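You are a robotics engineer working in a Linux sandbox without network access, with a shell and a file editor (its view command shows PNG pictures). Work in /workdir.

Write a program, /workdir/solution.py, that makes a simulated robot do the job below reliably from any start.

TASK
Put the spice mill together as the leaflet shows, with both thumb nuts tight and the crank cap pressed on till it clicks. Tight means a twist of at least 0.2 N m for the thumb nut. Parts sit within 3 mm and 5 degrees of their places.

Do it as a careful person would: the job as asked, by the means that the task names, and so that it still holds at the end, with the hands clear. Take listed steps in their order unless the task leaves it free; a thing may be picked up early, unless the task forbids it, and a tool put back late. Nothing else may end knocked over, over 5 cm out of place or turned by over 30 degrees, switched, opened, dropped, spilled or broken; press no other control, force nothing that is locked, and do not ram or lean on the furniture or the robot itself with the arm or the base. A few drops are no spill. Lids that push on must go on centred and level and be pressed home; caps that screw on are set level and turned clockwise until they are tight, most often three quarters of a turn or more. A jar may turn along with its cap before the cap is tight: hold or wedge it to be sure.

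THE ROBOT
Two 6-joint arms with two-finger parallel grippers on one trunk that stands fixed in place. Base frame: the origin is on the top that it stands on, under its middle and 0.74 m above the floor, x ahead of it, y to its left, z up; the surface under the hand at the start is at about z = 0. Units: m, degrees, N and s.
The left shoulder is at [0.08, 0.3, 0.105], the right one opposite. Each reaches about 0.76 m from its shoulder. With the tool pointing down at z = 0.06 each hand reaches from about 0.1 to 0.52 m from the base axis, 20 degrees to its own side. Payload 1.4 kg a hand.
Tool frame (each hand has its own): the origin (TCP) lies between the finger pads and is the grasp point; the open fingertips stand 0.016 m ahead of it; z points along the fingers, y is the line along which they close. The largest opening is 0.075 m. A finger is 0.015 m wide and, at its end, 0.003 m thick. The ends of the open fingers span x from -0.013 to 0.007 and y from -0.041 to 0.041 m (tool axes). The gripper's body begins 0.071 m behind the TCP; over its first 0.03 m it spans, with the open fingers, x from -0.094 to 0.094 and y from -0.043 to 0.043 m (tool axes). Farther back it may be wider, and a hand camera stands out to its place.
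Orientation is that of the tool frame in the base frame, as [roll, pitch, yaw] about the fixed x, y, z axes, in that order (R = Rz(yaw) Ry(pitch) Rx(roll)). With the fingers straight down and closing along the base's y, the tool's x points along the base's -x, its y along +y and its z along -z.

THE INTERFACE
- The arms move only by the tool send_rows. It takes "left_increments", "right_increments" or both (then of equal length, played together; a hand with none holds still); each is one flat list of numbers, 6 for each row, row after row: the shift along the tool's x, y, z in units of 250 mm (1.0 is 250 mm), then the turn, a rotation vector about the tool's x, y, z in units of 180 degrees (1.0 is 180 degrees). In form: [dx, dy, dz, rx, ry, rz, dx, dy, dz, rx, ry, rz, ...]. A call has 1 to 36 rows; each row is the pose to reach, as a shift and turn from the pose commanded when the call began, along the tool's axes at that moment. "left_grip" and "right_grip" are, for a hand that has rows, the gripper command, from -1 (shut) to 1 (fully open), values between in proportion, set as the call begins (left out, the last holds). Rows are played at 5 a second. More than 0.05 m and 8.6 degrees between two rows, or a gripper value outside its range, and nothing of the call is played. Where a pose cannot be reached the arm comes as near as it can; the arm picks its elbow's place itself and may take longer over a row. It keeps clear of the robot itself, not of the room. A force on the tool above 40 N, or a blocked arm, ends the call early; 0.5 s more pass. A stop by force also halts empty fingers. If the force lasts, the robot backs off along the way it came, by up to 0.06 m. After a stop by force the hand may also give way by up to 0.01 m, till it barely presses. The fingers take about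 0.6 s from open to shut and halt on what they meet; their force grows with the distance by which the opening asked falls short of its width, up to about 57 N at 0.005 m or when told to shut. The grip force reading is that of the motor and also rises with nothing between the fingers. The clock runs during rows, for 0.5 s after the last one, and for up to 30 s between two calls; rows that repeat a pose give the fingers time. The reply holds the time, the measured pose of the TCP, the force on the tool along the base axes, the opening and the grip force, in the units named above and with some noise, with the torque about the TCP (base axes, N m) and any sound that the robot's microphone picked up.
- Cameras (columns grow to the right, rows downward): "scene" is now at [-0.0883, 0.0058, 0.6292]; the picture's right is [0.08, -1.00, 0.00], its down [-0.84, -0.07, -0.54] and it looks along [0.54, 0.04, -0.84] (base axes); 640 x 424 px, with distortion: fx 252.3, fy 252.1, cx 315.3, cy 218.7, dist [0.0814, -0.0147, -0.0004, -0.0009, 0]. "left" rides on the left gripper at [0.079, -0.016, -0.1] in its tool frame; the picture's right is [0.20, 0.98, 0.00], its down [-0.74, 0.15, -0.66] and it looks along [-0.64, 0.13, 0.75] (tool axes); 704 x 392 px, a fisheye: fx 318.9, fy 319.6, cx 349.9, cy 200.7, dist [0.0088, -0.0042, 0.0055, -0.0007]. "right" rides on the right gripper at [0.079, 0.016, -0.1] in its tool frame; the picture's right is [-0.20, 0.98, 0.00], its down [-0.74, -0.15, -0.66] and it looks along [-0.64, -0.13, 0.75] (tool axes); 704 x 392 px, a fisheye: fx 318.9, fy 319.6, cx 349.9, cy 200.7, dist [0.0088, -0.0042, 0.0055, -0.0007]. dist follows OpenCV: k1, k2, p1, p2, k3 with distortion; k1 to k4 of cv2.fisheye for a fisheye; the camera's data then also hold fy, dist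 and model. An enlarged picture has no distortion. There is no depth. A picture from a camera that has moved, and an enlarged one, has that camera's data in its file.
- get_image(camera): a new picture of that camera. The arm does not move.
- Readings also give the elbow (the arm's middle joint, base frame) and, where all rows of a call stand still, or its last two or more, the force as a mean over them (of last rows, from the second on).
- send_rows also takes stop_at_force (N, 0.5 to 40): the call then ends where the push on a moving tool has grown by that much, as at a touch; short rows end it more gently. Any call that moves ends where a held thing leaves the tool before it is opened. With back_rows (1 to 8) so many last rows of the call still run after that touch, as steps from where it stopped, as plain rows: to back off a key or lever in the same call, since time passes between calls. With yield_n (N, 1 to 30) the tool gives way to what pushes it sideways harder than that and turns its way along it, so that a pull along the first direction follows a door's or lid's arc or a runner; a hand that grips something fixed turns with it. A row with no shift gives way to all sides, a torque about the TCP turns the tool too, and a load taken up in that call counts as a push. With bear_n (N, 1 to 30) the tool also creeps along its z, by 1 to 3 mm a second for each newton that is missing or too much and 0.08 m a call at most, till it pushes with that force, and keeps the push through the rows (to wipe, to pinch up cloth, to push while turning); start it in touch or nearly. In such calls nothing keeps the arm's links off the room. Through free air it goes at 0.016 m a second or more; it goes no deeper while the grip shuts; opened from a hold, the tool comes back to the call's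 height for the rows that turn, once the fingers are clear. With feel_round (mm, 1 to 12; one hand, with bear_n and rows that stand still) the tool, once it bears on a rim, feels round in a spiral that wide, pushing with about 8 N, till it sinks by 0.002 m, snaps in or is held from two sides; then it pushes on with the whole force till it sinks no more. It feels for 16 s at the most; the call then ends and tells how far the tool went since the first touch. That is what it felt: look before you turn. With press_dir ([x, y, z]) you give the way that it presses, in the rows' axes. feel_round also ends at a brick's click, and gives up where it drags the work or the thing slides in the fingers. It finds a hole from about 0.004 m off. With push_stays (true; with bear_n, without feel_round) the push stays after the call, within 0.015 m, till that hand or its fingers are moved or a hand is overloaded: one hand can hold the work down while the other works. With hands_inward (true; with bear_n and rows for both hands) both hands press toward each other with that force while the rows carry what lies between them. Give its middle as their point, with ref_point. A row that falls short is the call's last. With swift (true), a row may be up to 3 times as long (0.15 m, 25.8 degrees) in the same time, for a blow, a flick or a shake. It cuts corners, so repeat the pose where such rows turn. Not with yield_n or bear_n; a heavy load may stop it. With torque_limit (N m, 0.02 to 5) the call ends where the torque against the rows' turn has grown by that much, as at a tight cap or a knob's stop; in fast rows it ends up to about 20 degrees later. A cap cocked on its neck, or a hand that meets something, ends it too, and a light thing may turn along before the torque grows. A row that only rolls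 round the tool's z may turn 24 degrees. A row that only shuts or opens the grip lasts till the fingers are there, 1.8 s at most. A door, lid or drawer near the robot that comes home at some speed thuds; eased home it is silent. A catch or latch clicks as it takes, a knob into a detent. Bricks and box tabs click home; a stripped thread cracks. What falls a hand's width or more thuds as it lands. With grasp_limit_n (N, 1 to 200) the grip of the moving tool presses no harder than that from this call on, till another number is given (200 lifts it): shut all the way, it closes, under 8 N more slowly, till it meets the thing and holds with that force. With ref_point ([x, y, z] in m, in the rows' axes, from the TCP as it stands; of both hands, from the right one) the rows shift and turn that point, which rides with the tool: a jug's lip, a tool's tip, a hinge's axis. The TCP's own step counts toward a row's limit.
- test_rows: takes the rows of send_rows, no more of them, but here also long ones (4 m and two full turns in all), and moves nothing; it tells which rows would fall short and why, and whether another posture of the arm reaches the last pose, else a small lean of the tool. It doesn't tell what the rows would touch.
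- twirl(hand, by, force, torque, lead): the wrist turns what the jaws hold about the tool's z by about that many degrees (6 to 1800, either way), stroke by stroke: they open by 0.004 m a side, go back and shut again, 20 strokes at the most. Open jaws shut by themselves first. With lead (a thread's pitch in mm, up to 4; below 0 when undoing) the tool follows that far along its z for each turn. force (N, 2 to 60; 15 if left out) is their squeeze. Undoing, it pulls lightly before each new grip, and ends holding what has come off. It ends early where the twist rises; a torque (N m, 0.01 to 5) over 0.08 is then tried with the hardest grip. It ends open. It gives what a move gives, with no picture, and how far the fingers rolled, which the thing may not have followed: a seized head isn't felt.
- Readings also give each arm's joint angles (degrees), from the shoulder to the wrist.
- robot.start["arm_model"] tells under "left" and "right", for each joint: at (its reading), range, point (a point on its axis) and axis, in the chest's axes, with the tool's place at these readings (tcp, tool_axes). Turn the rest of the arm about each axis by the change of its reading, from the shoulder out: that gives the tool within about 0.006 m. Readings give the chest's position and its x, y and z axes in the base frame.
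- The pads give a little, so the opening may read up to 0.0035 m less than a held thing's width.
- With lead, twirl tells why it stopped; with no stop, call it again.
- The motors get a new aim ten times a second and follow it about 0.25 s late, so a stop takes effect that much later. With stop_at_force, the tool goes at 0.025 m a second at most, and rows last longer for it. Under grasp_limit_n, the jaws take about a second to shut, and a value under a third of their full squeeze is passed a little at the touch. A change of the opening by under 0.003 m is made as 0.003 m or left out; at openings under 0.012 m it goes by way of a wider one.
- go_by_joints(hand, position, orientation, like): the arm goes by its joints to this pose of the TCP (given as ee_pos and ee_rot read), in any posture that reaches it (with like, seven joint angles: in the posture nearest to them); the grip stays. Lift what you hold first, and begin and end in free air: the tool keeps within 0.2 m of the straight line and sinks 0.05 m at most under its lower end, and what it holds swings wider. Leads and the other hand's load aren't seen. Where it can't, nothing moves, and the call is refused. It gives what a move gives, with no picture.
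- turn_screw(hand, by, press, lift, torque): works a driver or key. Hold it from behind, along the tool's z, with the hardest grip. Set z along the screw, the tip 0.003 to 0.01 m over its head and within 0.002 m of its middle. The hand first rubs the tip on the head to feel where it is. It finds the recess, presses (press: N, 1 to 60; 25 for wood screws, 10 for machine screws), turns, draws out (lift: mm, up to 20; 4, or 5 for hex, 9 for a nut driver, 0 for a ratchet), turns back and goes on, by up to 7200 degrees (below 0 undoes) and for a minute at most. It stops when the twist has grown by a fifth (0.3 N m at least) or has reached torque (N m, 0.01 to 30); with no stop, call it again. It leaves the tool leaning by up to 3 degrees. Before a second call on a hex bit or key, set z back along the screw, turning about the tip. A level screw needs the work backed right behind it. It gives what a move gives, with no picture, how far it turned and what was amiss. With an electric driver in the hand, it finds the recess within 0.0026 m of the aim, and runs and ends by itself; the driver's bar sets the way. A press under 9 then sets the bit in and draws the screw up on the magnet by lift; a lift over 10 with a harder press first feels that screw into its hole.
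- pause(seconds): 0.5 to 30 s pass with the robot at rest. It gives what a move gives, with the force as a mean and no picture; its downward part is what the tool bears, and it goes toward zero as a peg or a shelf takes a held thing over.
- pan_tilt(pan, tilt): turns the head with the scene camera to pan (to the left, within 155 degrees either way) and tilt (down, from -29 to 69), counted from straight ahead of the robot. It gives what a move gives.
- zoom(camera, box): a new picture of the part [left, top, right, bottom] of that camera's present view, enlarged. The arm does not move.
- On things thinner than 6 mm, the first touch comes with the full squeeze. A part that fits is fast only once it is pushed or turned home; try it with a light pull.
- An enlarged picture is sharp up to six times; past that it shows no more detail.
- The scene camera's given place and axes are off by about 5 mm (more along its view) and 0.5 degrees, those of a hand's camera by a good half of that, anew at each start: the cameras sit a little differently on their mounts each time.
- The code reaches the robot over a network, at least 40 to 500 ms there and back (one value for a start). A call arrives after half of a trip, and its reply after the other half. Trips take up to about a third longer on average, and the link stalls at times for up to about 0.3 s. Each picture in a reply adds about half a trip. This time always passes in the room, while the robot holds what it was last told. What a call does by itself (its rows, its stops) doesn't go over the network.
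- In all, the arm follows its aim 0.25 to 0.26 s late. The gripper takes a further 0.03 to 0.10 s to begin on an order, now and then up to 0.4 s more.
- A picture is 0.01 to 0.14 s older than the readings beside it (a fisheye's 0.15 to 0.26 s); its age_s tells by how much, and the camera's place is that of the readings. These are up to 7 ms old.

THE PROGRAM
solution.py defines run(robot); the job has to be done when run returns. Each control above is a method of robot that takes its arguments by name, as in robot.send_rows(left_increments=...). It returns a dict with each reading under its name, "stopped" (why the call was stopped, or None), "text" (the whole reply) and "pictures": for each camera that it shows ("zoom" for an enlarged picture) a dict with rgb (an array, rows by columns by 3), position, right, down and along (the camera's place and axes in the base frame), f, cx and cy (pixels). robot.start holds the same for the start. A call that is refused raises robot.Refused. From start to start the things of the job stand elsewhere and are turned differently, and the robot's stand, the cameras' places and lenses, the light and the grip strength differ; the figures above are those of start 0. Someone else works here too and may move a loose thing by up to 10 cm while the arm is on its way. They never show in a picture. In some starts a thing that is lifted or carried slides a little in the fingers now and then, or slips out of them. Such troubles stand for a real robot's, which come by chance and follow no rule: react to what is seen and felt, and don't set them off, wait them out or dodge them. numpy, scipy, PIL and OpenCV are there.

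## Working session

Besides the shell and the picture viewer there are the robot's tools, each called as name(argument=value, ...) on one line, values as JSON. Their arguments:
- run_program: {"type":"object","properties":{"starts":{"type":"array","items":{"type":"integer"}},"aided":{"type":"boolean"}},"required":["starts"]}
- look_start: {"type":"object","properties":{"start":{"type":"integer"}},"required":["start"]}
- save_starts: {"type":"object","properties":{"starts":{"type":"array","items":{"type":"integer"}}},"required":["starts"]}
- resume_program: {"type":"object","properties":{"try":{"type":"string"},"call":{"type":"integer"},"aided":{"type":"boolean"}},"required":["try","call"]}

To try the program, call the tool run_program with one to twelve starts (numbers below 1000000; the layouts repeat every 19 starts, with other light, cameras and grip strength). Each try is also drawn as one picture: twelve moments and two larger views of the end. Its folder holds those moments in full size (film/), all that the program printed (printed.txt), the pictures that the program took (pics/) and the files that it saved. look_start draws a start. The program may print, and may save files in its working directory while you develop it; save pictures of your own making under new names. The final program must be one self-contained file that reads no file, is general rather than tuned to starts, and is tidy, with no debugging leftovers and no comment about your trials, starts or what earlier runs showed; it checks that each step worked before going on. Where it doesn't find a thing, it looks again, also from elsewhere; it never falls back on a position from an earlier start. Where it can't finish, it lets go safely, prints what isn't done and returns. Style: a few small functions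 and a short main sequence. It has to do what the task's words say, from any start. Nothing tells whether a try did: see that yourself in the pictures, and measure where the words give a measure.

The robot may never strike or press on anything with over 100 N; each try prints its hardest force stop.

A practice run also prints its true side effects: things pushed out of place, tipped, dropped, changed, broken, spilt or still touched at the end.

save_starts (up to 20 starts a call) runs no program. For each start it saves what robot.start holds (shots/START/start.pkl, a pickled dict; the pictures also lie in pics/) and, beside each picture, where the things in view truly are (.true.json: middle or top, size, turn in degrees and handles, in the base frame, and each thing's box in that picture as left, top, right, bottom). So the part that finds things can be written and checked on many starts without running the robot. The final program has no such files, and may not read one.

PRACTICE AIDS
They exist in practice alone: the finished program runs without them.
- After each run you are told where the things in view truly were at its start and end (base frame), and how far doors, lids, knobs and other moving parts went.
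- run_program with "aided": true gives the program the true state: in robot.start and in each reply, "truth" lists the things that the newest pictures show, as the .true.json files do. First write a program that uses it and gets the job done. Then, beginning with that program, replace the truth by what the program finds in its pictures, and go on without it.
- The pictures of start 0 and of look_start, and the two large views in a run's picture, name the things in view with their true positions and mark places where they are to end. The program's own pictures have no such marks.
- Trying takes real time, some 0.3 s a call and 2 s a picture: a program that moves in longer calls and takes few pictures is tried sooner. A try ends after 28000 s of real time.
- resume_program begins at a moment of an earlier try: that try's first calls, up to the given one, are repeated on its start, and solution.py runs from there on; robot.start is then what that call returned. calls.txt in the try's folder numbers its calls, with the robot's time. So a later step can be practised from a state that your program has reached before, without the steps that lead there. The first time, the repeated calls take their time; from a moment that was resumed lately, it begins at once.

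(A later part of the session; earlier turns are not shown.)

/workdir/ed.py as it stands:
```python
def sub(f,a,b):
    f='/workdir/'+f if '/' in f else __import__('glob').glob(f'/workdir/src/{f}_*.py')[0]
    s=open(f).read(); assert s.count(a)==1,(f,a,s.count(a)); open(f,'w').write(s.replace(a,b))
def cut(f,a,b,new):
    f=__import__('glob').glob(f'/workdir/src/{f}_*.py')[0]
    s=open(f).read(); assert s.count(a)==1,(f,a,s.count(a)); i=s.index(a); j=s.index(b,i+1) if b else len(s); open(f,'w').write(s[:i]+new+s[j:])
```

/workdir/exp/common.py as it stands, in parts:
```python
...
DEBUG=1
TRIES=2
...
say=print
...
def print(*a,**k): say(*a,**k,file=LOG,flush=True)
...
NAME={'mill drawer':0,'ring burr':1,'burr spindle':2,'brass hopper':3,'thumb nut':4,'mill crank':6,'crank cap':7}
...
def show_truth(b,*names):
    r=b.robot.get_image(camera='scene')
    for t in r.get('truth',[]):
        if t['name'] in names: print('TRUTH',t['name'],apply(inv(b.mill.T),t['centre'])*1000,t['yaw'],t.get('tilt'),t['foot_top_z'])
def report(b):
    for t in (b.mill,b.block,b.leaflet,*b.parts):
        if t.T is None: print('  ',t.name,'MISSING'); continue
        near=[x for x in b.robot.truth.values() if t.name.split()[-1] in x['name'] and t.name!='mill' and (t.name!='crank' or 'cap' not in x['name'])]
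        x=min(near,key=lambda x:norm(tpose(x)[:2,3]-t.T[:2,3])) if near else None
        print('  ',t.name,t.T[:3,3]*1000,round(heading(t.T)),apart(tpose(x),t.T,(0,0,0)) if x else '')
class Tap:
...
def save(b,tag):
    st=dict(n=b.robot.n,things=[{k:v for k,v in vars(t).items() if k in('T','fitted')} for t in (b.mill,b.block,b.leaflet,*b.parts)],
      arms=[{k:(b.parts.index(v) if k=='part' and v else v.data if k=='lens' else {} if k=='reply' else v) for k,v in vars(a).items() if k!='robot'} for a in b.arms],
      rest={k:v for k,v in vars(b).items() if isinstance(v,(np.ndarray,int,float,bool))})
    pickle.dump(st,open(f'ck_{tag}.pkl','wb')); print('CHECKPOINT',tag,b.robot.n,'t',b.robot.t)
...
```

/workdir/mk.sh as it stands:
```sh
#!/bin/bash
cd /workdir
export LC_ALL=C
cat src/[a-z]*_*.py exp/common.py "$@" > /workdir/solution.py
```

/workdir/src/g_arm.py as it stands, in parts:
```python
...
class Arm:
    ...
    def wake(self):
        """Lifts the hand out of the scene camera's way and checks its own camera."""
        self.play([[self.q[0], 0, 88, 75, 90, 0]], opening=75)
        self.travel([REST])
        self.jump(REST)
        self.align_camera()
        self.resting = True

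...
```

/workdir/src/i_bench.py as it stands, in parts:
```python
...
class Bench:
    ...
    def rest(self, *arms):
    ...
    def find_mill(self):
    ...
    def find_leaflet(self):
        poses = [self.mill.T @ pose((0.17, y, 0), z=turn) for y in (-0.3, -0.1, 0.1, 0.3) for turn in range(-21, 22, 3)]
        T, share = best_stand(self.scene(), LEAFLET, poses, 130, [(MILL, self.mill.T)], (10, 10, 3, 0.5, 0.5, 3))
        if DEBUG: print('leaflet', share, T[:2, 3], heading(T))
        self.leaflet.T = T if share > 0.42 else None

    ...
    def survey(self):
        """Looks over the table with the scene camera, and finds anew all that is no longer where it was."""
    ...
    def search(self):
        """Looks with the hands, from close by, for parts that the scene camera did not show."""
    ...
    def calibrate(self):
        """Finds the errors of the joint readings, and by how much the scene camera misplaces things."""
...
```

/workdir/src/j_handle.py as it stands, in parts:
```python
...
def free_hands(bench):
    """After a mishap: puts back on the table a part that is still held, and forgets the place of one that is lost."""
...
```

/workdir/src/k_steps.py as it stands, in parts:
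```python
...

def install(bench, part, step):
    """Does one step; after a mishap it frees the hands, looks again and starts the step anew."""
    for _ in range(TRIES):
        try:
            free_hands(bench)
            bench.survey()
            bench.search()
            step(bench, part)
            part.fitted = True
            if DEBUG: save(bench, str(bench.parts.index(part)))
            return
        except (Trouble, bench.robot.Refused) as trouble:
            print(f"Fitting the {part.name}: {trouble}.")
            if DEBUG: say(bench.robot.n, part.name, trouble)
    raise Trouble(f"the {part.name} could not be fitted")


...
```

```bash
cd /workdir; cut -c1-150 runs/041_start3/log.txt | grep -v "^  sight" | head -60
```

```text
  check block shown 1.00 share 0.77
  check crank cap shown 0.99 share 0.94
plan crank cap 3.7 left 24 60 
  spot crank cap 0.90 [ 0.7   5.09 -0.63 -0.26  0.83 -2.87] #1
  spot crank cap 0.88 [ 0.56 -0.3  -0.51 -0.52  0.41  0.18] #2
  BIAS grasp crank cap 0.86 along 0.43 of 136 [-0.3   0.78  0.12] in tool [-2.63  1.23 11.83]
  hold crank cap 16.8 51.9N 0.90 [-1.12 -0.    0.25 -0.1  -0.13  0.03] [-3.02  0.03 11.97] #3
  spot crank 0.89 [-0.28 -0.21  0.02  0.03 -0.06  0.06] #5
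  hold crank cap 16.8 51.9N 0.89 [-0.01 -0.02 -0.01 -0.14  0.01  0.01] [-3.02  0.04 11.96] #6
  align [ -0.66   5.56 -26.67  -0.28   0.95  -0.08]
  align [-1.26 -2.13  0.59 -0.25 -0.25 -4.81]
  align [-0.54 -0.94 -0.75  0.29  0.02 -0.77]
  align [-0.25 -0.4  -1.32  0.1   0.06  0.65]
   dip (0, 0) [ 0.48 -0.53 -4.27  0.79  0.7  -0.4 ] [-0.4  1.   0.8]
  press 8 [-1.24  1.25  0.02  1.41  1.37  0.05] [ 1.1 -0.1  3.9]
  press 11 [-1.69  1.32 -0.4   1.55  1.37 -0.01] [ 1.1 -0.3  8.1]
  press 14 [-1.44  1.93 -0.93  1.69  1.37  0.03] [ 1.  -2.  11.6]
   NOTE 669 send_rows heard: snap {'heard': 'snap'}
  press 17 [-1.03  2.42 -2.38  1.96  1.38  0.1 ] [ 1.4 -0.7 13.3]
  BIAS seat crank cap 0.91 along -1.05 of 165 [-0.45  0.35  0.95] in tool [ 0.67 -0.18 46.88]
TRUTH burr spindle [-10.68   2.12 107.  ] -152.0 1 [0.052, 0.162]
TRUTH mill crank [-11.96 -34.87 157.  ] -92.0 2 [0.139, 0.176]
TRUTH crank cap [-10.69   1.12 163.  ] 30.0 1 [0.153, 0.172]
CHECKPOINT 7 675 t 1377.5
TRUTH mill drawer [-44.68   2.38  29.  ] -90.0 0 [0.01, 0.049]
TRUTH ring burr [-9.69  1.11 73.  ] -90.0 0 [0.06, 0.086]
TRUTH burr spindle [-10.68   2.12 107.  ] -152.0 1 [0.052, 0.162]
TRUTH brass hopper [-10.68   2.12 106.  ] 135.0 0 [0.074, 0.137]
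TRUTH mill crank [-11.96 -34.87 157.  ] -92.0 2 [0.139, 0.176]
TRUTH thumb nut [-60.29  53.5   86.  ] -31.0 0 [0.077, 0.095]
TRUTH thumb nut [ 40.93 -49.27  86.  ] -136.0 0 [0.077, 0.095]
TRUTH crank cap [-10.69   1.12 163.  ] 30.0 1 [0.153, 0.172]
```

```bash
cd /workdir; cat > tmp/e.py <<'EOF'
from ed import *
cut('k','def install(',None,'''def get_ready(bench):
    for arm in bench.arms:
        arm.wake()
    bench.find_mill()
    bench.find_leaflet()
    bench.survey()
    bench.calibrate()
    if DEBUG: report(bench); save(bench, 'wake')


def install(bench, part, step):
    free_hands(bench)
    bench.survey()
    bench.search()
    step(bench, part)
    part.fitted = True
    if DEBUG: save(bench, str(bench.parts.index(part)))


def withdraw(bench):
    free_hands(bench)
    bench.rest(*bench.arms)


def persist(bench, action, *things):
    """Does an action, and after a mishap begins it anew; tells whether it worked in the end."""
    for _ in range(TRIES):
        try:
            action(bench, *things)
            return True
        except (Trouble, bench.robot.Refused) as trouble:
            print(f"Mishap: {trouble}.")
            if DEBUG: say(bench.robot.n, str(trouble)[:150])
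    return False


def run(robot):
    if DEBUG: robot = Tap(robot)
    bench = Bench(robot)
    if persist(bench, get_ready):
        go_on(bench)


def go_on(bench):
    steps = (fit_drawer, fit_ring, fit_spindle, fit_hopper, fit_nut, fit_nut, fit_crank, fit_cap)
    for part, step in zip(bench.parts, steps):
        if not part.fitted and not persist(bench, install, part, step):
            break
    persist(bench, withdraw)
    left = [part.name for part in bench.parts if not part.fitted]
    print("Not fitted: " + ", ".join(left) + "." if left else "The mill is put together.")
    if DEBUG: say(left); show_truth(bench, *NAME)
''')
sub('exp/common.py','TRIES=2','TRIES=3')
EOF
python3 tmp/e.py; ./mk.sh
```

```text
(no output)
```

run_program(starts=[0,1,2,4], aided=true)

```text
start 0: the program ran to its end; ended at 155 s after 75 calls; force stops 0; side effects: none; picture: runs/042_start0/film.png
truly, at the start (base frame, m): mill drawer middle [0.131, 0.158, 0.02], turned -140.0 degrees; burr spindle middle [0.38, 0.508, 0.063], turned -83.0 degrees; brass hopper middle [0.539, -0.054, 0.032], turned 16.0 degrees; mill crank middle [0.138, 0.031, 0.016], turned -44.0 degrees; thumb nut middle [0.251, 0.034, 0.009], turned -29.0 degrees; thumb nut middle [0.133, -0.16, 0.009], turned -130.0 degrees; crank cap middle [0.415, 0.32, 0.009], turned -14.0 degrees; leaflet middle [0.581, 0.453, 0.133], turned -103.0 degrees; spindle block middle [0.38, 0.508, 0.008], turned -83.0 degrees
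truly, at the end (base frame, m): mill drawer middle [0.169, 0.169, 0.02], turned -147.0 degrees; ring burr middle [0.183, 0.41, 0.013], turned 13.0 degrees; burr spindle middle [0.38, 0.508, 0.063], turned -83.0 degrees; brass hopper middle [0.539, -0.054, 0.032], turned 16.0 degrees; mill crank middle [0.138, 0.031, 0.016], turned -44.0 degrees; thumb nut middle [0.251, 0.034, 0.009], turned -29.0 degrees; thumb nut middle [0.133, -0.16, 0.009], turned -130.0 degrees; crank cap middle [0.415, 0.32, 0.009], turned -14.0 degrees
54 the right arm was stopped (right hand out of reach, approached as far as the arm can)
64 the right arm was stopped (right hand out of reach, approached as far as the arm can)
72 the right arm was stopped (right hand out of reach, approached as far as the arm can)
['drawer', 'ring burr', 'spindle', 'hopper', 'thumb nut', 'thumb nut', 'crank', 'crank cap']

start 1: the program ran to its end; ended at 670 s after 403 calls; force stops 0; side effects: none; picture: runs/042_start1/film.png
truly, at the start (base frame, m): mill drawer middle [0.176, -0.065, 0.02], turned -177.0 degrees; ring burr middle [0.395, 0.071, 0.013], turned -12.0 degrees; burr spindle middle [0.254, 0.168, 0.063], turned -123.0 degrees; brass hopper middle [0.548, -0.31, 0.032], turned 50.0 degrees; mill crank middle [0.327, -0.386, 0.016], turned -93.0 degrees; thumb nut middle [0.464, 0.012, 0.009], turned 167.0 degrees; thumb nut middle [0.36, -0.204, 0.009], turned 98.0 degrees; crank cap middle [0.119, 0.124, 0.009], turned -164.0 degrees; spindle block middle [0.254, 0.168, 0.008], turned -123.0 degrees; leaflet middle [0.623, 0.175, 0.133], turned -90.0 degrees; wooden key middle [0.315, 0.711, 0.006], turned -87.0 degrees
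truly, at the end (base frame, m): mill drawer middle [0.29, -0.07, 0.029], turned -90.0 degrees; ring burr middle [0.325, -0.07, 0.073], turned -30.0 degrees; burr spindle middle [0.325, -0.07, 0.107], turned -148.0 degrees; brass hopper middle [0.324, -0.07, 0.106], turned 135.0 degrees; mill crank middle [0.327, -0.386, 0.016], turned -93.0 degrees; thumb nut middle [0.376, -0.121, 0.088], turned -10.0 degrees; thumb nut middle [0.36, -0.204, 0.009], turned 98.0 degrees; crank cap middle [0.119, 0.124, 0.009], turned -164.0 degrees; spindle block middle [0.252, 0.169, 0.008], turned -123.0 degrees
385 the thumb nut is not to be seen on its stud
393 the thumb nut is not to be seen on its stud
401 the thumb nut is not to be seen on its stud
['thumb nut', 'thumb nut', 'crank', 'crank cap']

start 2: the program ran to its end; ended at 1034 s after 570 calls; force stops 0; side effects: none; picture: runs/042_start2/film.png
truly, at the start (base frame, m): mill drawer middle [0.189, -0.232, 0.02], turned -86.0 degrees; ring burr middle [0.473, 0.069, 0.013], turned -155.0 degrees; burr spindle middle [0.303, 0.144, 0.063], turned -112.0 degrees; brass hopper middle [0.334, -0.474, 0.032], turned -178.0 degrees; mill crank middle [0.255, -0.337, 0.016], turned 143.0 degrees; thumb nut middle [0.403, 0.06, 0.009], turned 9.0 degrees; thumb nut middle [0.199, -0.432, 0.009], turned 16.0 degrees; crank cap middle [0.104, 0.04, 0.009], turned -80.0 degrees; spindle block middle [0.303, 0.144, 0.008], turned -112.0 degrees; leaflet middle [0.629, 0.08, 0.133], turned -90.0 degrees; wooden key middle [0.315, 0.661, 0.006], turned -87.0 degrees; wooden key middle [0.315, 0.713, 0.006], turned -93.0 degrees
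truly, at the end (base frame, m): mill drawer middle [0.29, -0.121, 0.029], turned -90.0 degrees; ring burr middle [0.325, -0.119, 0.073], turned -150.0 degrees; burr spindle middle [0.325, -0.12, 0.107], turned -153.0 degrees; brass hopper middle [0.324, -0.12, 0.106], turned -45.0 degrees; mill crank middle [0.255, -0.337, 0.016], turned 143.0 degrees; thumb nut middle [0.403, 0.06, 0.009], turned 9.0 degrees; thumb nut middle [0.376, -0.171, 0.086], turned -30.0 degrees; crank cap middle [0.104, 0.04, 0.009], turned -80.0 degrees; spindle block middle [0.302, 0.143, 0.008], turned -112.0 degrees
122 the ring burr is not where it was
439 the thumb nut does not get tight
555 the right arm was stopped (stopped in row 9 (right hand): the held thing left the tool; the commanded pose is now the measured one)
567 the right arm was stopped (stopped in row 7 (right hand): the held thing left the tool; the commanded pose is now the measured one)
['thumb nut', 'thumb nut', 'crank', 'crank cap']

start 4: the program ran to its end; ended at 216 s after 118 calls; force stops 0; side effects: none; picture: runs/042_start4/film.png
truly, at the start (base frame, m): mill drawer middle [0.196, 0.217, 0.02], turned -65.0 degrees; ring burr middle [0.447, 0.143, 0.013], turned 158.0 degrees; burr spindle middle [0.33, 0.256, 0.063], turned -126.0 degrees; brass hopper middle [0.431, -0.231, 0.032], turned -36.0 degrees; mill crank middle [0.103, -0.04, 0.016], turned -81.0 degrees; thumb nut middle [0.461, 0.038, 0.009], turned 178.0 degrees; thumb nut middle [0.229, -0.282, 0.009], turned -41.0 degrees; crank cap middle [0.471, 0.28, 0.009], turned 76.0 degrees; spindle block middle [0.33, 0.256, 0.008], turned -126.0 degrees; leaflet middle [0.629, 0.18, 0.133], turned -90.0 degrees
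truly, at the end (base frame, m): mill drawer middle [0.162, 0.308, 0.02], turned -56.0 degrees; ring burr middle [0.447, 0.143, 0.013], turned 158.0 degrees; burr spindle middle [0.33, 0.256, 0.063], turned -126.0 degrees; brass hopper middle [0.431, -0.231, 0.032], turned -36.0 degrees; mill crank middle [0.341, -0.33, 0.016], turned -151.0 degrees; thumb nut middle [0.461, 0.038, 0.009], turned 178.0 degrees; thumb nut middle [0.229, -0.282, 0.009], turned -41.0 degrees; crank cap middle [0.471, 0.28, 0.009], turned 76.0 degrees; spindle block middle [0.33, 0.256, 0.008], turned -126.0 degrees
50 the right arm was stopped (right hand out of reach, approached as far as the arm can)
73 the drawer is not where it was
116 the drawer is not to be found
['drawer', 'ring burr', 'spindle', 'hopper', 'thumb nut', 'thumb nut', 'crank', 'crank cap']
```

```bash
cd /workdir; cut -c1-220 runs/042_start0/log.txt | tail -50; echo; grep -n -B3 -A3 "NOTE\|STOP" runs/042_start4/log.txt | cut -c1-220 | head -30
```

```text
  check hopper shown 1.00 share 0.80
  check thumb nut shown 1.00 share 0.64
  check thumb nut shown 1.00 share 0.66
  check crank shown 1.00 share 0.85
  check crank cap shown 0.99 share 0.97
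plan drawer -3.3 left 0 0 
relay 3.9 right 32 [ 0.25 -0.05] -90.00000000000001
  spot drawer 0.61 [ 0.1   3.2  -0.05  1.26  0.05 -0.12] #25
  spot drawer 0.60 [-2.51  1.11  0.92  0.47 -0.22  1.59] #26
   NOTE 54 send_rows right hand out of reach, approached as far as the arm can: row 4 (row 4: the arm would meet the robot's body; short by 0.005 m and 1.0 degrees) {'right hand out of reach, approached as far as the arm
Mishap: the right arm was stopped (right hand out of reach, approached as far as the arm can).
route margin -0.5770869702034886
  check block shown 0.96 share 0.74
  check drawer shown 1.00 share 0.29
  check ring burr shown 1.00 share 0.83
  check hopper shown 1.00 share 0.81
  check thumb nut shown 1.00 share 0.65
  check thumb nut shown 1.00 share 0.67
  check crank shown 1.00 share 0.84
  check crank cap shown 0.99 share 0.97
  patch [0.19 0.17] 1757 drawer #27
plan drawer -3.3 left 0 0 
relay 4.0 right 24 [ 0.29 -0.09] -59.99999999999999
  spot drawer 0.64 [ 0.62  2.64 -0.58  1.31 -0.12 -0.26] #28
  spot drawer 0.64 [-2.77 -0.16 -0.16 -0.2   0.05  0.45] #29
   NOTE 64 send_rows right hand out of reach, approached as far as the arm can: row 2 (row 2: the arm would meet the robot's body; short by 0.004 m and 0.0 degrees) {'right hand out of reach, approached as far as the arm
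Mishap: the right arm was stopped (right hand out of reach, approached as far as the arm can).
  check block shown 0.96 share 0.72
  check drawer shown 1.00 share 0.87
  check ring burr shown 1.00 share 0.83
  check hopper shown 1.00 share 0.81
  check thumb nut shown 1.00 share 0.64
  check thumb nut shown 1.00 share 0.67
  check crank shown 1.00 share 0.84
  check crank cap shown 0.99 share 0.97
plan drawer -3.3 left 0 0 
relay 3.9 right 32 [ 0.25 -0.05] -90.00000000000001
  spot drawer 0.64 [ 4.15 -0.69  0.78  0.5  -0.24 -0.52] #30
  spot drawer 0.59 [-4.42  0.85  0.19 -0.06  0.19  0.57] #31
   NOTE 72 send_rows right hand out of reach, approached as far as the arm can: row 4 (row 4: the arm would meet the robot's body; short by 0.006 m and 0.0 degrees) {'right hand out of reach, approached as far as the arm
Mishap: the right arm was stopped (right hand out of reach, approached as far as the arm can).
Not fitted: drawer, ring burr, spindle, hopper, thumb nut, thumb nut, crank, crank cap.
TRUTH mill drawer [-165.05   -8.19   20.  ] -147.0 0 [0.0, 0.039]
TRUTH ring burr [-157.89  233.11   13.  ] 13.0 0 [0.0, 0.026]
TRUTH burr spindle [ 36.25 336.66  63.  ] -83.0 0 [0.008, 0.118]
TRUTH brass hopper [ 211.12 -220.61   32.  ] 16.0 0 [0.0, 0.063]
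TRUTH mill crank [-192.13 -147.01   16.  ] -44.0 0 [0.0, 0.033]
TRUTH thumb nut [ -79.26 -140.81    9.  ] -29.0 0 [0.0, 0.018]
TRUTH thumb nut [-191.71 -338.08    9.  ] -130.0 0 [0.0, 0.018]
TRUTH crank cap [ 76.56 149.73   9.  ] -14.0 0 [0.0, 0.018]

50-  check crank cap shown 0.99 share 0.97
51-plan crank -4.1 right 16 150 aside
52-relay -1.1 right 0 [ 0.37 -0.31] -149.99999999999997
53:   NOTE 50 send_rows right hand out of reach, approached as far as the arm can: row 23 (row 23: the arm would meet the robot's body; short by 0.007 m and 1.0 degrees) {'right hand out of reach, approached as far as th
54-Mishap: the right arm was stopped (right hand out of reach, approached as far as the arm can).
55-  check block shown 0.96 share 0.90
56-  check drawer shown 1.00 share 0.72
```

View /workdir/runs/042_start0/film.png

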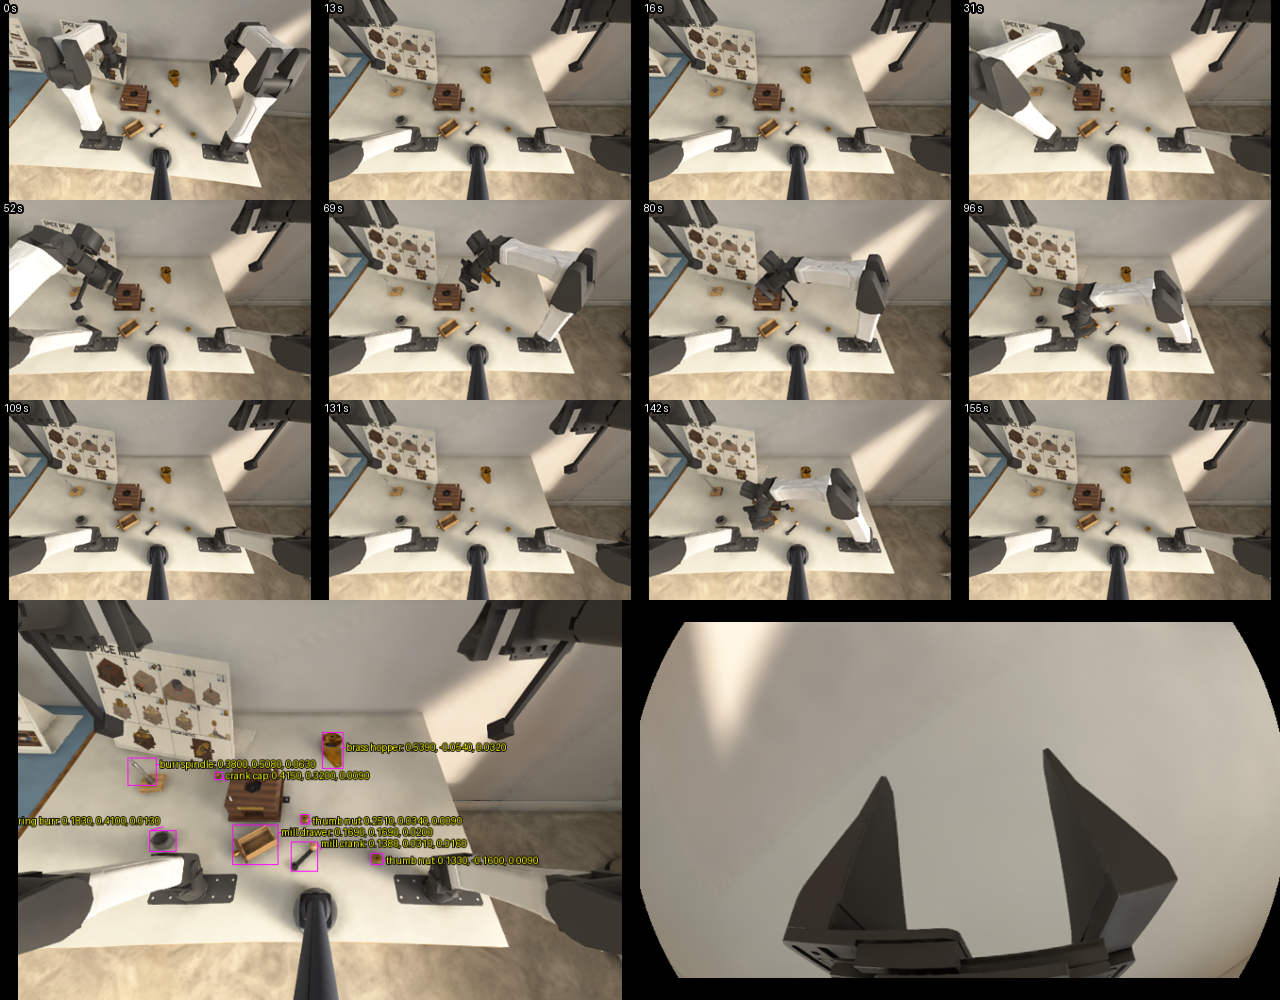

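```bash
cd /workdir; cut -c1-170 runs/042_start1/log.txt | grep -v "^  check\|^  sight\|^  patch" | sed -n 14,150p
```

```text
   thumb nut [468.58  22.34  -0.  ] 1 [   4.58   10.34   -0.     -0.     -0.   -165.7 ]
   thumb nut [ 368.66 -195.69   -0.  ] 1 [  8.66   8.31  -0.    -0.     0.   -97.02]
   crank [ 339.78 -341.06   -0.  ] -92 [10.92  9.48 -0.    0.    0.    1.31]
   crank cap [118.66 124.8   -0.  ] 3 [ -0.34   0.8   -0.    -0.    -0.   166.81]
CHECKPOINT wake 48 t 77.4
plan drawer 6.5 left 24 0 
  spot drawer 0.79 [ 0.25 -1.91  1.42 -0.84  0.34 -0.17] #26
  spot drawer 0.83 [-3.02 -1.08  0.3   0.05  0.03 -0.47] #27
  BIAS grasp drawer 0.85 along 0.29 of 168 [-0.13 -0.7   0.91] in tool [-37.78  -0.55  22.12]
  hold drawer 64.1 56.7N 0.86 [-1.35 -0.02 -0.77  0.06  0.02 -0.18] [-36.67   0.05  21.85] #28
route margin -6.740768998861313
  hold drawer 64.1 56.7N 0.76 [ 0.09  0.08 -0.06  0.15 -0.26  0.06] [-36.68   0.04  21.62] #29
  align [20.34 -7.56  5.44 -1.47  0.97  0.09]
  align [-2.43 -1.71  0.89 -0.78  0.24  0.28]
  align [ 3.34  0.57  0.09 -0.11 -0.04 -0.46]
  align [-1.3  -0.97  0.83 -0.79  0.24  0.48]
  hold drawer 64.1 57.0N 0.78 [-0.08 -0.01  0.07 -0.05  0.04 -0.01] [-36.74   0.06  21.72] #34
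  align [ 2.04 -0.27 -3.7  -0.13 -1.05 -0.  ]
   advance 11.1 [-12.5   -0.29   0.29   0.15   0.14  -0.3 ] [ 0.6 -5.1  0.3]
   advance 5.5 [-4.55  0.66 -0.57  0.14  0.01 -0.11] [-1.1  2.4 -0.3]
   advance 0.0 [-0.76  1.14  0.29  0.14 -0.06 -0.02] [-1.2  5.1 -1.9]
   advance 26.7 [-28.14   1.21   0.8    0.12   0.55  -0.18] [-1.5  3.9 -1.6]
   advance 14.1 [-14.03  -0.05  -1.02   0.01   0.27  -0.15] [-0.8  5.8 -1.5]
   advance 0.0 [-0.01  2.29 -0.36  0.29  0.1   0.07] [-3.1  5.9 -1.3]
  poke -40 [-38.64  -3.13  -0.38  -0.2   -0.31   0.08] [-0.2  0.5 -2.1]
  poke -20 [-21.47  -0.79   1.62  -0.28   0.01  -0.18] [-2.1  4.5 -0.3]
  poke 0 [-0.73 -0.66  2.02 -0.32 -0.01  0.11] [-2.5  5.5 -0.3]
  poke 12 [ 1.45 -0.43  2.35 -0.07  1.56 -1.12] [-5.7  7.4  1.8]
  poke -30 [-28.44   0.05  -0.03   0.05  -0.18  -0.11] [ 1.1 -4.8  0.3]
  spot drawer 0.90 [-0.33  0.27  0.95  0.19 -0.96  0.12] #38
  confirm drawer True [-0.33  0.27  0.95  0.19 -0.96  0.12]
  BIAS seat drawer 0.89 along -1.14 of 222 [-0.71  0.39  1.63] in tool [-86.24  -0.51  47.39]
CHECKPOINT 0 100 t 171.3
plan ring burr 6.4 left 16 -60 
  spot ring burr 0.68 [-4.77  1.3  -2.65 -0.11  0.24 -0.32] #39
  spot ring burr 0.65 [-0.91  0.58 -0.16  0.14  0.14  0.08] #40
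  BIAS grasp ring burr 0.65 along -0.02 of 142 [-0.32 -0.27 -0.11] in tool [ 0.31 -1.39 19.08]
  hold ring burr 43.4 56.9N 0.62 [-0.64  0.14  0.34 -0.06 -0.03  0.6 ] [-0.25  0.15 19.23] #41
  hold ring burr 43.4 56.4N 0.70 [ 0.02  0.01  0.04  0.05 -0.05  0.12] [-0.25  0.14 19.27] #42
  align [ 4.48  2.9  -2.2  -1.54 -1.04  0.54]
  align [-1.6  -1.82  2.2  -0.14  0.73 -0.76]
  align [-0.46 -1.06  2.06  0.1   0.46  0.1 ]
  align [-0.35 -1.45  2.11  0.04  0.49  0.63]
   dip (0, 0) [-0.3  -0.65 -7.89  0.36  0.21 -0.1 ] [-1.4  1.5 -1.5]
   advance 0.1 [ 0.22 -0.64  0.37 -0.06 -0.06  0.  ] [ 3.8 -7.1  2.3]
  spot ring burr 0.71 [-0.04 -0.04  0.44 -0.13 -0.12  0.23] #48
  confirm ring burr True [-0.04 -0.04  0.44 -0.13 -0.12  0.23]
  BIAS seat ring burr 0.70 along -0.14 of 171 [-0.05 -0.12  0.25] in tool [-0.68  4.81 52.14]
CHECKPOINT 1 151 t 244.7
plan spindle 7.1 left 24 -90 
  spot spindle 0.78 [-3.07  2.18 -1.62  0.11 -0.06 -1.02] #49
  spot spindle 0.74 [-0.99 -0.25 -0.86  0.24  0.73  0.05] #50
  BIAS grasp spindle 0.77 along 0.35 of 143 [ 0.07 -0.36 -0.29] in tool [ 2.8  -0.71 23.2 ]
  hold spindle 11.1 56.7N 0.77 [-0.98  0.09 -0.06  0.34  0.56 -0.16] [ 2.71 -0.06 22.95] #51
  hold spindle 11.1 56.6N 0.75 [-0.1  -0.    0.07 -0.1  -0.03 -0.06] [ 2.6  -0.02 23.02] #52
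  align [ 5.66  1.44 -6.03 -1.2  -0.46  0.26]
  align [-1.67 -0.57 -0.71  0.19  0.19 -0.03]
   advance 16.6 [-1.59  3.53 14.08  0.68  0.46  0.13] [ 3.9 -2.8  1. ]
   advance 5.1 [-0.85  1.52  2.26  0.31  0.29  0.04] [ 4.6 -5.8  1.7]
   advance 0.0 [-0.9   1.15  0.06  0.3   0.29 -0.06] [ 4.8 -5.2  1.5]
  hold spindle 11.1 57.0N 0.63 [ 0.34 -0.09 -0.28 -0.23 -0.36  0.06] [ 2.8  -0.02 22.76] #55
  align [ 0.45 -3.31  1.06 -0.31 -0.02 -0.09]
  align [ 0.55 -1.8   0.03  0.21  0.23 -0.78]
  align [-1.24 -0.57 -0.35  0.39  0.52 -0.31]
  align [-0.08 -1.23 -0.18  0.31  0.35 -0.66]
   dip (0, 0) [ 0.32 -0.29 -5.16  0.43  0.   -1.29] [-1.9  2.  -1.6]
   advance 0.0 [ 0.32 -0.75  1.14 -0.29 -0.21 -0.  ] [ 3.4 -5.   1. ]
  spot spindle 0.64 [-0.27  0.44  0.14  0.01  0.1   0.06] #61
  confirm spindle True [-0.27  0.44  0.14  0.01  0.1   0.06]
  BIAS seat spindle 0.65 along -0.26 of 174 [-0.19  0.4  -0.12] in tool [ 5.65  1.04 58.99]
CHECKPOINT 2 208 t 325.5
plan hopper 2.9 right 24 -75 
  spot hopper 0.79 [ 0.59 -2.76 -0.9  -0.23 -0.71  0.34] #62
  spot hopper 0.82 [-0.79  0.41 -0.53  0.02 -0.    0.06] #63
  BIAS grasp hopper 0.83 along -0.04 of 154 [-0.24 -0.21 -0.07] in tool [ 8.39 -1.2  34.63]
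  hold hopper 19.7 57.2N 0.81 [-0.55 -0.09 -0.05  0.16  0.12  0.19] [ 8.37 -0.11 34.4 ] #64
  hold hopper 19.6 56.8N 0.86 [0.96 0.21 2.32 0.72 1.57 1.57] [10.28 -0.09 36.47] #65
  align [  3.41   0.49 -44.5    4.42  -2.5    1.81]
  align [-0.42  3.9   2.84  0.99 -0.75  0.64]
  align [-1.66 -0.12  0.53 -0.16 -0.25  0.29]
  align [-2.79  1.34  1.06 -0.19 -0.06 -0.19]
   dip (0, 0) [ 0.96  0.01 -7.79 -1.4   1.05  0.23] [-1.8 -0.9 -2.3]
   advance 3.2 [-1.24 -1.39  1.18 -0.66  0.43  0.12] [4.1 3.  0.7]
  hold hopper 19.6 56.7N 0.84 [ 0.06  0.05 -0.05  0.07  0.07  0.08] [10.39 -0.07 36.41] #70
  align [ 0.77  0.31 -0.93  1.07 -1.   -0.32]
  align [-0.73  0.93 -1.27  0.66 -0.73 -0.42]
  align [-0.13  0.73 -0.96  0.56 -1.03 -0.06]
  align [-2.18  0.33 -1.4   0.58 -0.57 -0.35]
   dip (0, 0) [-1.18 -0.48 -6.22 -1.78  2.3   0.69] [-0.5 -0.6 -0.9]
   advance 9.3 [-1.4   0.2   8.22  0.12  0.26  0.36] [3.4 2.4 0.1]
   advance 2.2 [0.55 0.42 2.67 0.03 0.01 0.02] [1.8 0.8 3.5]
   advance 0.0 [ 0.64  0.2   2.86  0.06 -0.19  0.14] [4.  2.1 2.2]
   shake [-0.14 -0.71  2.25 -0.06 -0.03  0.12] [0.3 0.2 2.3]
   advance 0.0 [ 0.47  0.47  2.54  0.09 -0.22  0.18] [3.  2.  4.6]
   shake [-0.31 -0.04  1.78 -0.12 -0.01  0.21] [ 0.3 -0.1  6.1]
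  spot hopper 0.79 [ 1.17 -0.07  0.54  0.11 -0.08  0.08] #76
  confirm hopper True [ 1.17 -0.07  0.54  0.11 -0.08  0.08]
  BIAS seat hopper 0.79 along -0.04 of 188 [ 1.1  -0.23  0.49] in tool [13.76  0.58 74.28]
CHECKPOINT 3 291 t 449.5
plan thumb nut 4.3 right 24 0 
  spot thumb nut 0.77 [-0.89 -1.74  2.3   0.73 -0.3   2.96] #77
  spot thumb nut 0.79 [-1.83  2.08 -0.37 -0.1  -0.21 -0.14] #78
  BIAS grasp thumb nut 0.78 along 0.14 of 140 [ 0.42 -0.4   0.44] in tool [ 0.11  0.56 14.01]
  hold thumb nut 25.5 56.9N 0.79 [-0.14 -0.   -1.13 -0.18  0.06 -0.  ] [ 0.55  0.03 13.67] #79
  hold thumb nut 25.5 56.7N 0.80 [ 0.    0.01 -0.05 -0.07 -0.01 -0.06] [ 0.55  0.06 13.62] #80
  align [  0.94   0.5  -15.35   0.24  -0.25  -0.42]
  align [-1.02  0.87  0.7   0.48  0.51 -1.74]
  align [-1.28  0.95  0.62  0.5   0.56 -1.86]
  align [-0.96  0.54  0.56  0.33  0.44 -1.72]
   dip (0, 0) [-1.58 -0.78 -5.55 -0.94  1.1   1.59] [-1.3 -0.2  0.7]
   advance 0.0 [-1.71 -0.84  0.36 -0.34  0.26  0.12] [4.8 2.1 1.5]
swing [(6.5, 'right', 0, 300, 15), (8.0, 'right', 0, 300, 30), (7.8, 'right', 0, 315, 45), (8.4, 'right', 0, 0, 60), (9.9, 'right', 0, 345, 75)]
  spot thumb nut 0.64 [-0.1   1.15  2.67 -0.01  0.    0.  ] #86
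  spot thumb nut 0.57 [ 0.55 -4.83  1.37  0.01 -0.    0.  ] #87
  stroke 1 [ 0.13 -0.35  0.05] 25.8 [ 0.44 -3.68 11.05] [ 0.65 -1.09  0.58] 532.6
  stroke 2 [ 0.14 -0.39  0.08] 25.6 [ 0.44 -3.68 11.05] [-0.53 -1.2   0.25] 544.5
  stroke 3 [ 0.17 -0.35  0.05] 25.6 [ 0.44 -3.68 11.05] [-0.57 -1.39  0.01] 554.9
  spot thumb nut 0.59 [ 0.04 -0.1  -0.93  0.   -0.01  0.  ] #88
  stroke 4 [ 0.19 -0.33  0.05] 25.8 [ 0.48 -3.78 10.12] [ 0.24 -0.92  0.22] 566.0
  stroke 5 [ 0.11 -0.38  0.05] 25.8 [ 0.48 -3.78 10.12] [ 1.06 -1.55 -0.05] 576.4
  stroke 6 [ 0.11 -0.45  0.06] 25.8 [ 0.48 -3.78 10.12] [-0.26 -1.42  1.09] 588.1
  spot thumb nut 0.53 [-0.19 -0.01 -1.13 -0.   -0.    0.  ] #89
  stroke 7 [ 0.12 -0.46  0.04] 25.8 [ 0.29 -3.79  8.99] [ 1.26 -0.95 -0.26] 599.1
  stroke 8 [ 0.12 -0.35  0.08] 25.6 [ 0.29 -3.79  8.99] [ 0.67 -1.24 -0.  ] 609.5
  stroke 9 [ 0.09 -0.24  0.08] 25.1 [ 0.29 -3.79  8.99] [ 0.09 -1.08  0.66] 620.2
  spot thumb nut 0.48 [-0.06 -0.59 -0.27  0.   -0.01 -0.  ] #90
Mishap: the thumb nut is not to be seen on its stud.
swing [(6.5, 'right', 0, 300, 15), (8.0, 'right', 0, 300, 30), (7.7, 'right', 0, 315, 45), (8.4, 'right', 0, 0, 60), (9.9, 'right', 0, 345, 75)]
  spot thumb nut 0.60 [ 0.47  1.73 -1.17 -0.01 -0.01 -0.  ] #92
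  spot thumb nut 0.48 [-0.19 -4.96  1.6   0.   -0.01 -0.  ] #93
Mishap: the thumb nut is not to be seen on its stud.
swing [(6.5, 'right', 0, 300, 15), (8.0, 'right', 0, 300, 30), (7.7, 'right', 0, 315, 45), (8.4, 'right', 0, 0, 60), (9.9, 'right', 0, 345, 75)]
  spot thumb nut 0.60 [-0.44  1.58 -1.82 -0.   -0.   -0.  ] #95
  spot thumb nut 0.49 [-0.19 -5.08  1.94  0.   -0.01  0.  ] #96
Mishap: the thumb nut is not to be seen on its stud.
Not fitted: thumb nut, thumb nut, crank, crank cap.
TRUTH mill drawer [-39.62  -6.15  29.  ] -90.0 0 [0.01, 0.049]
```

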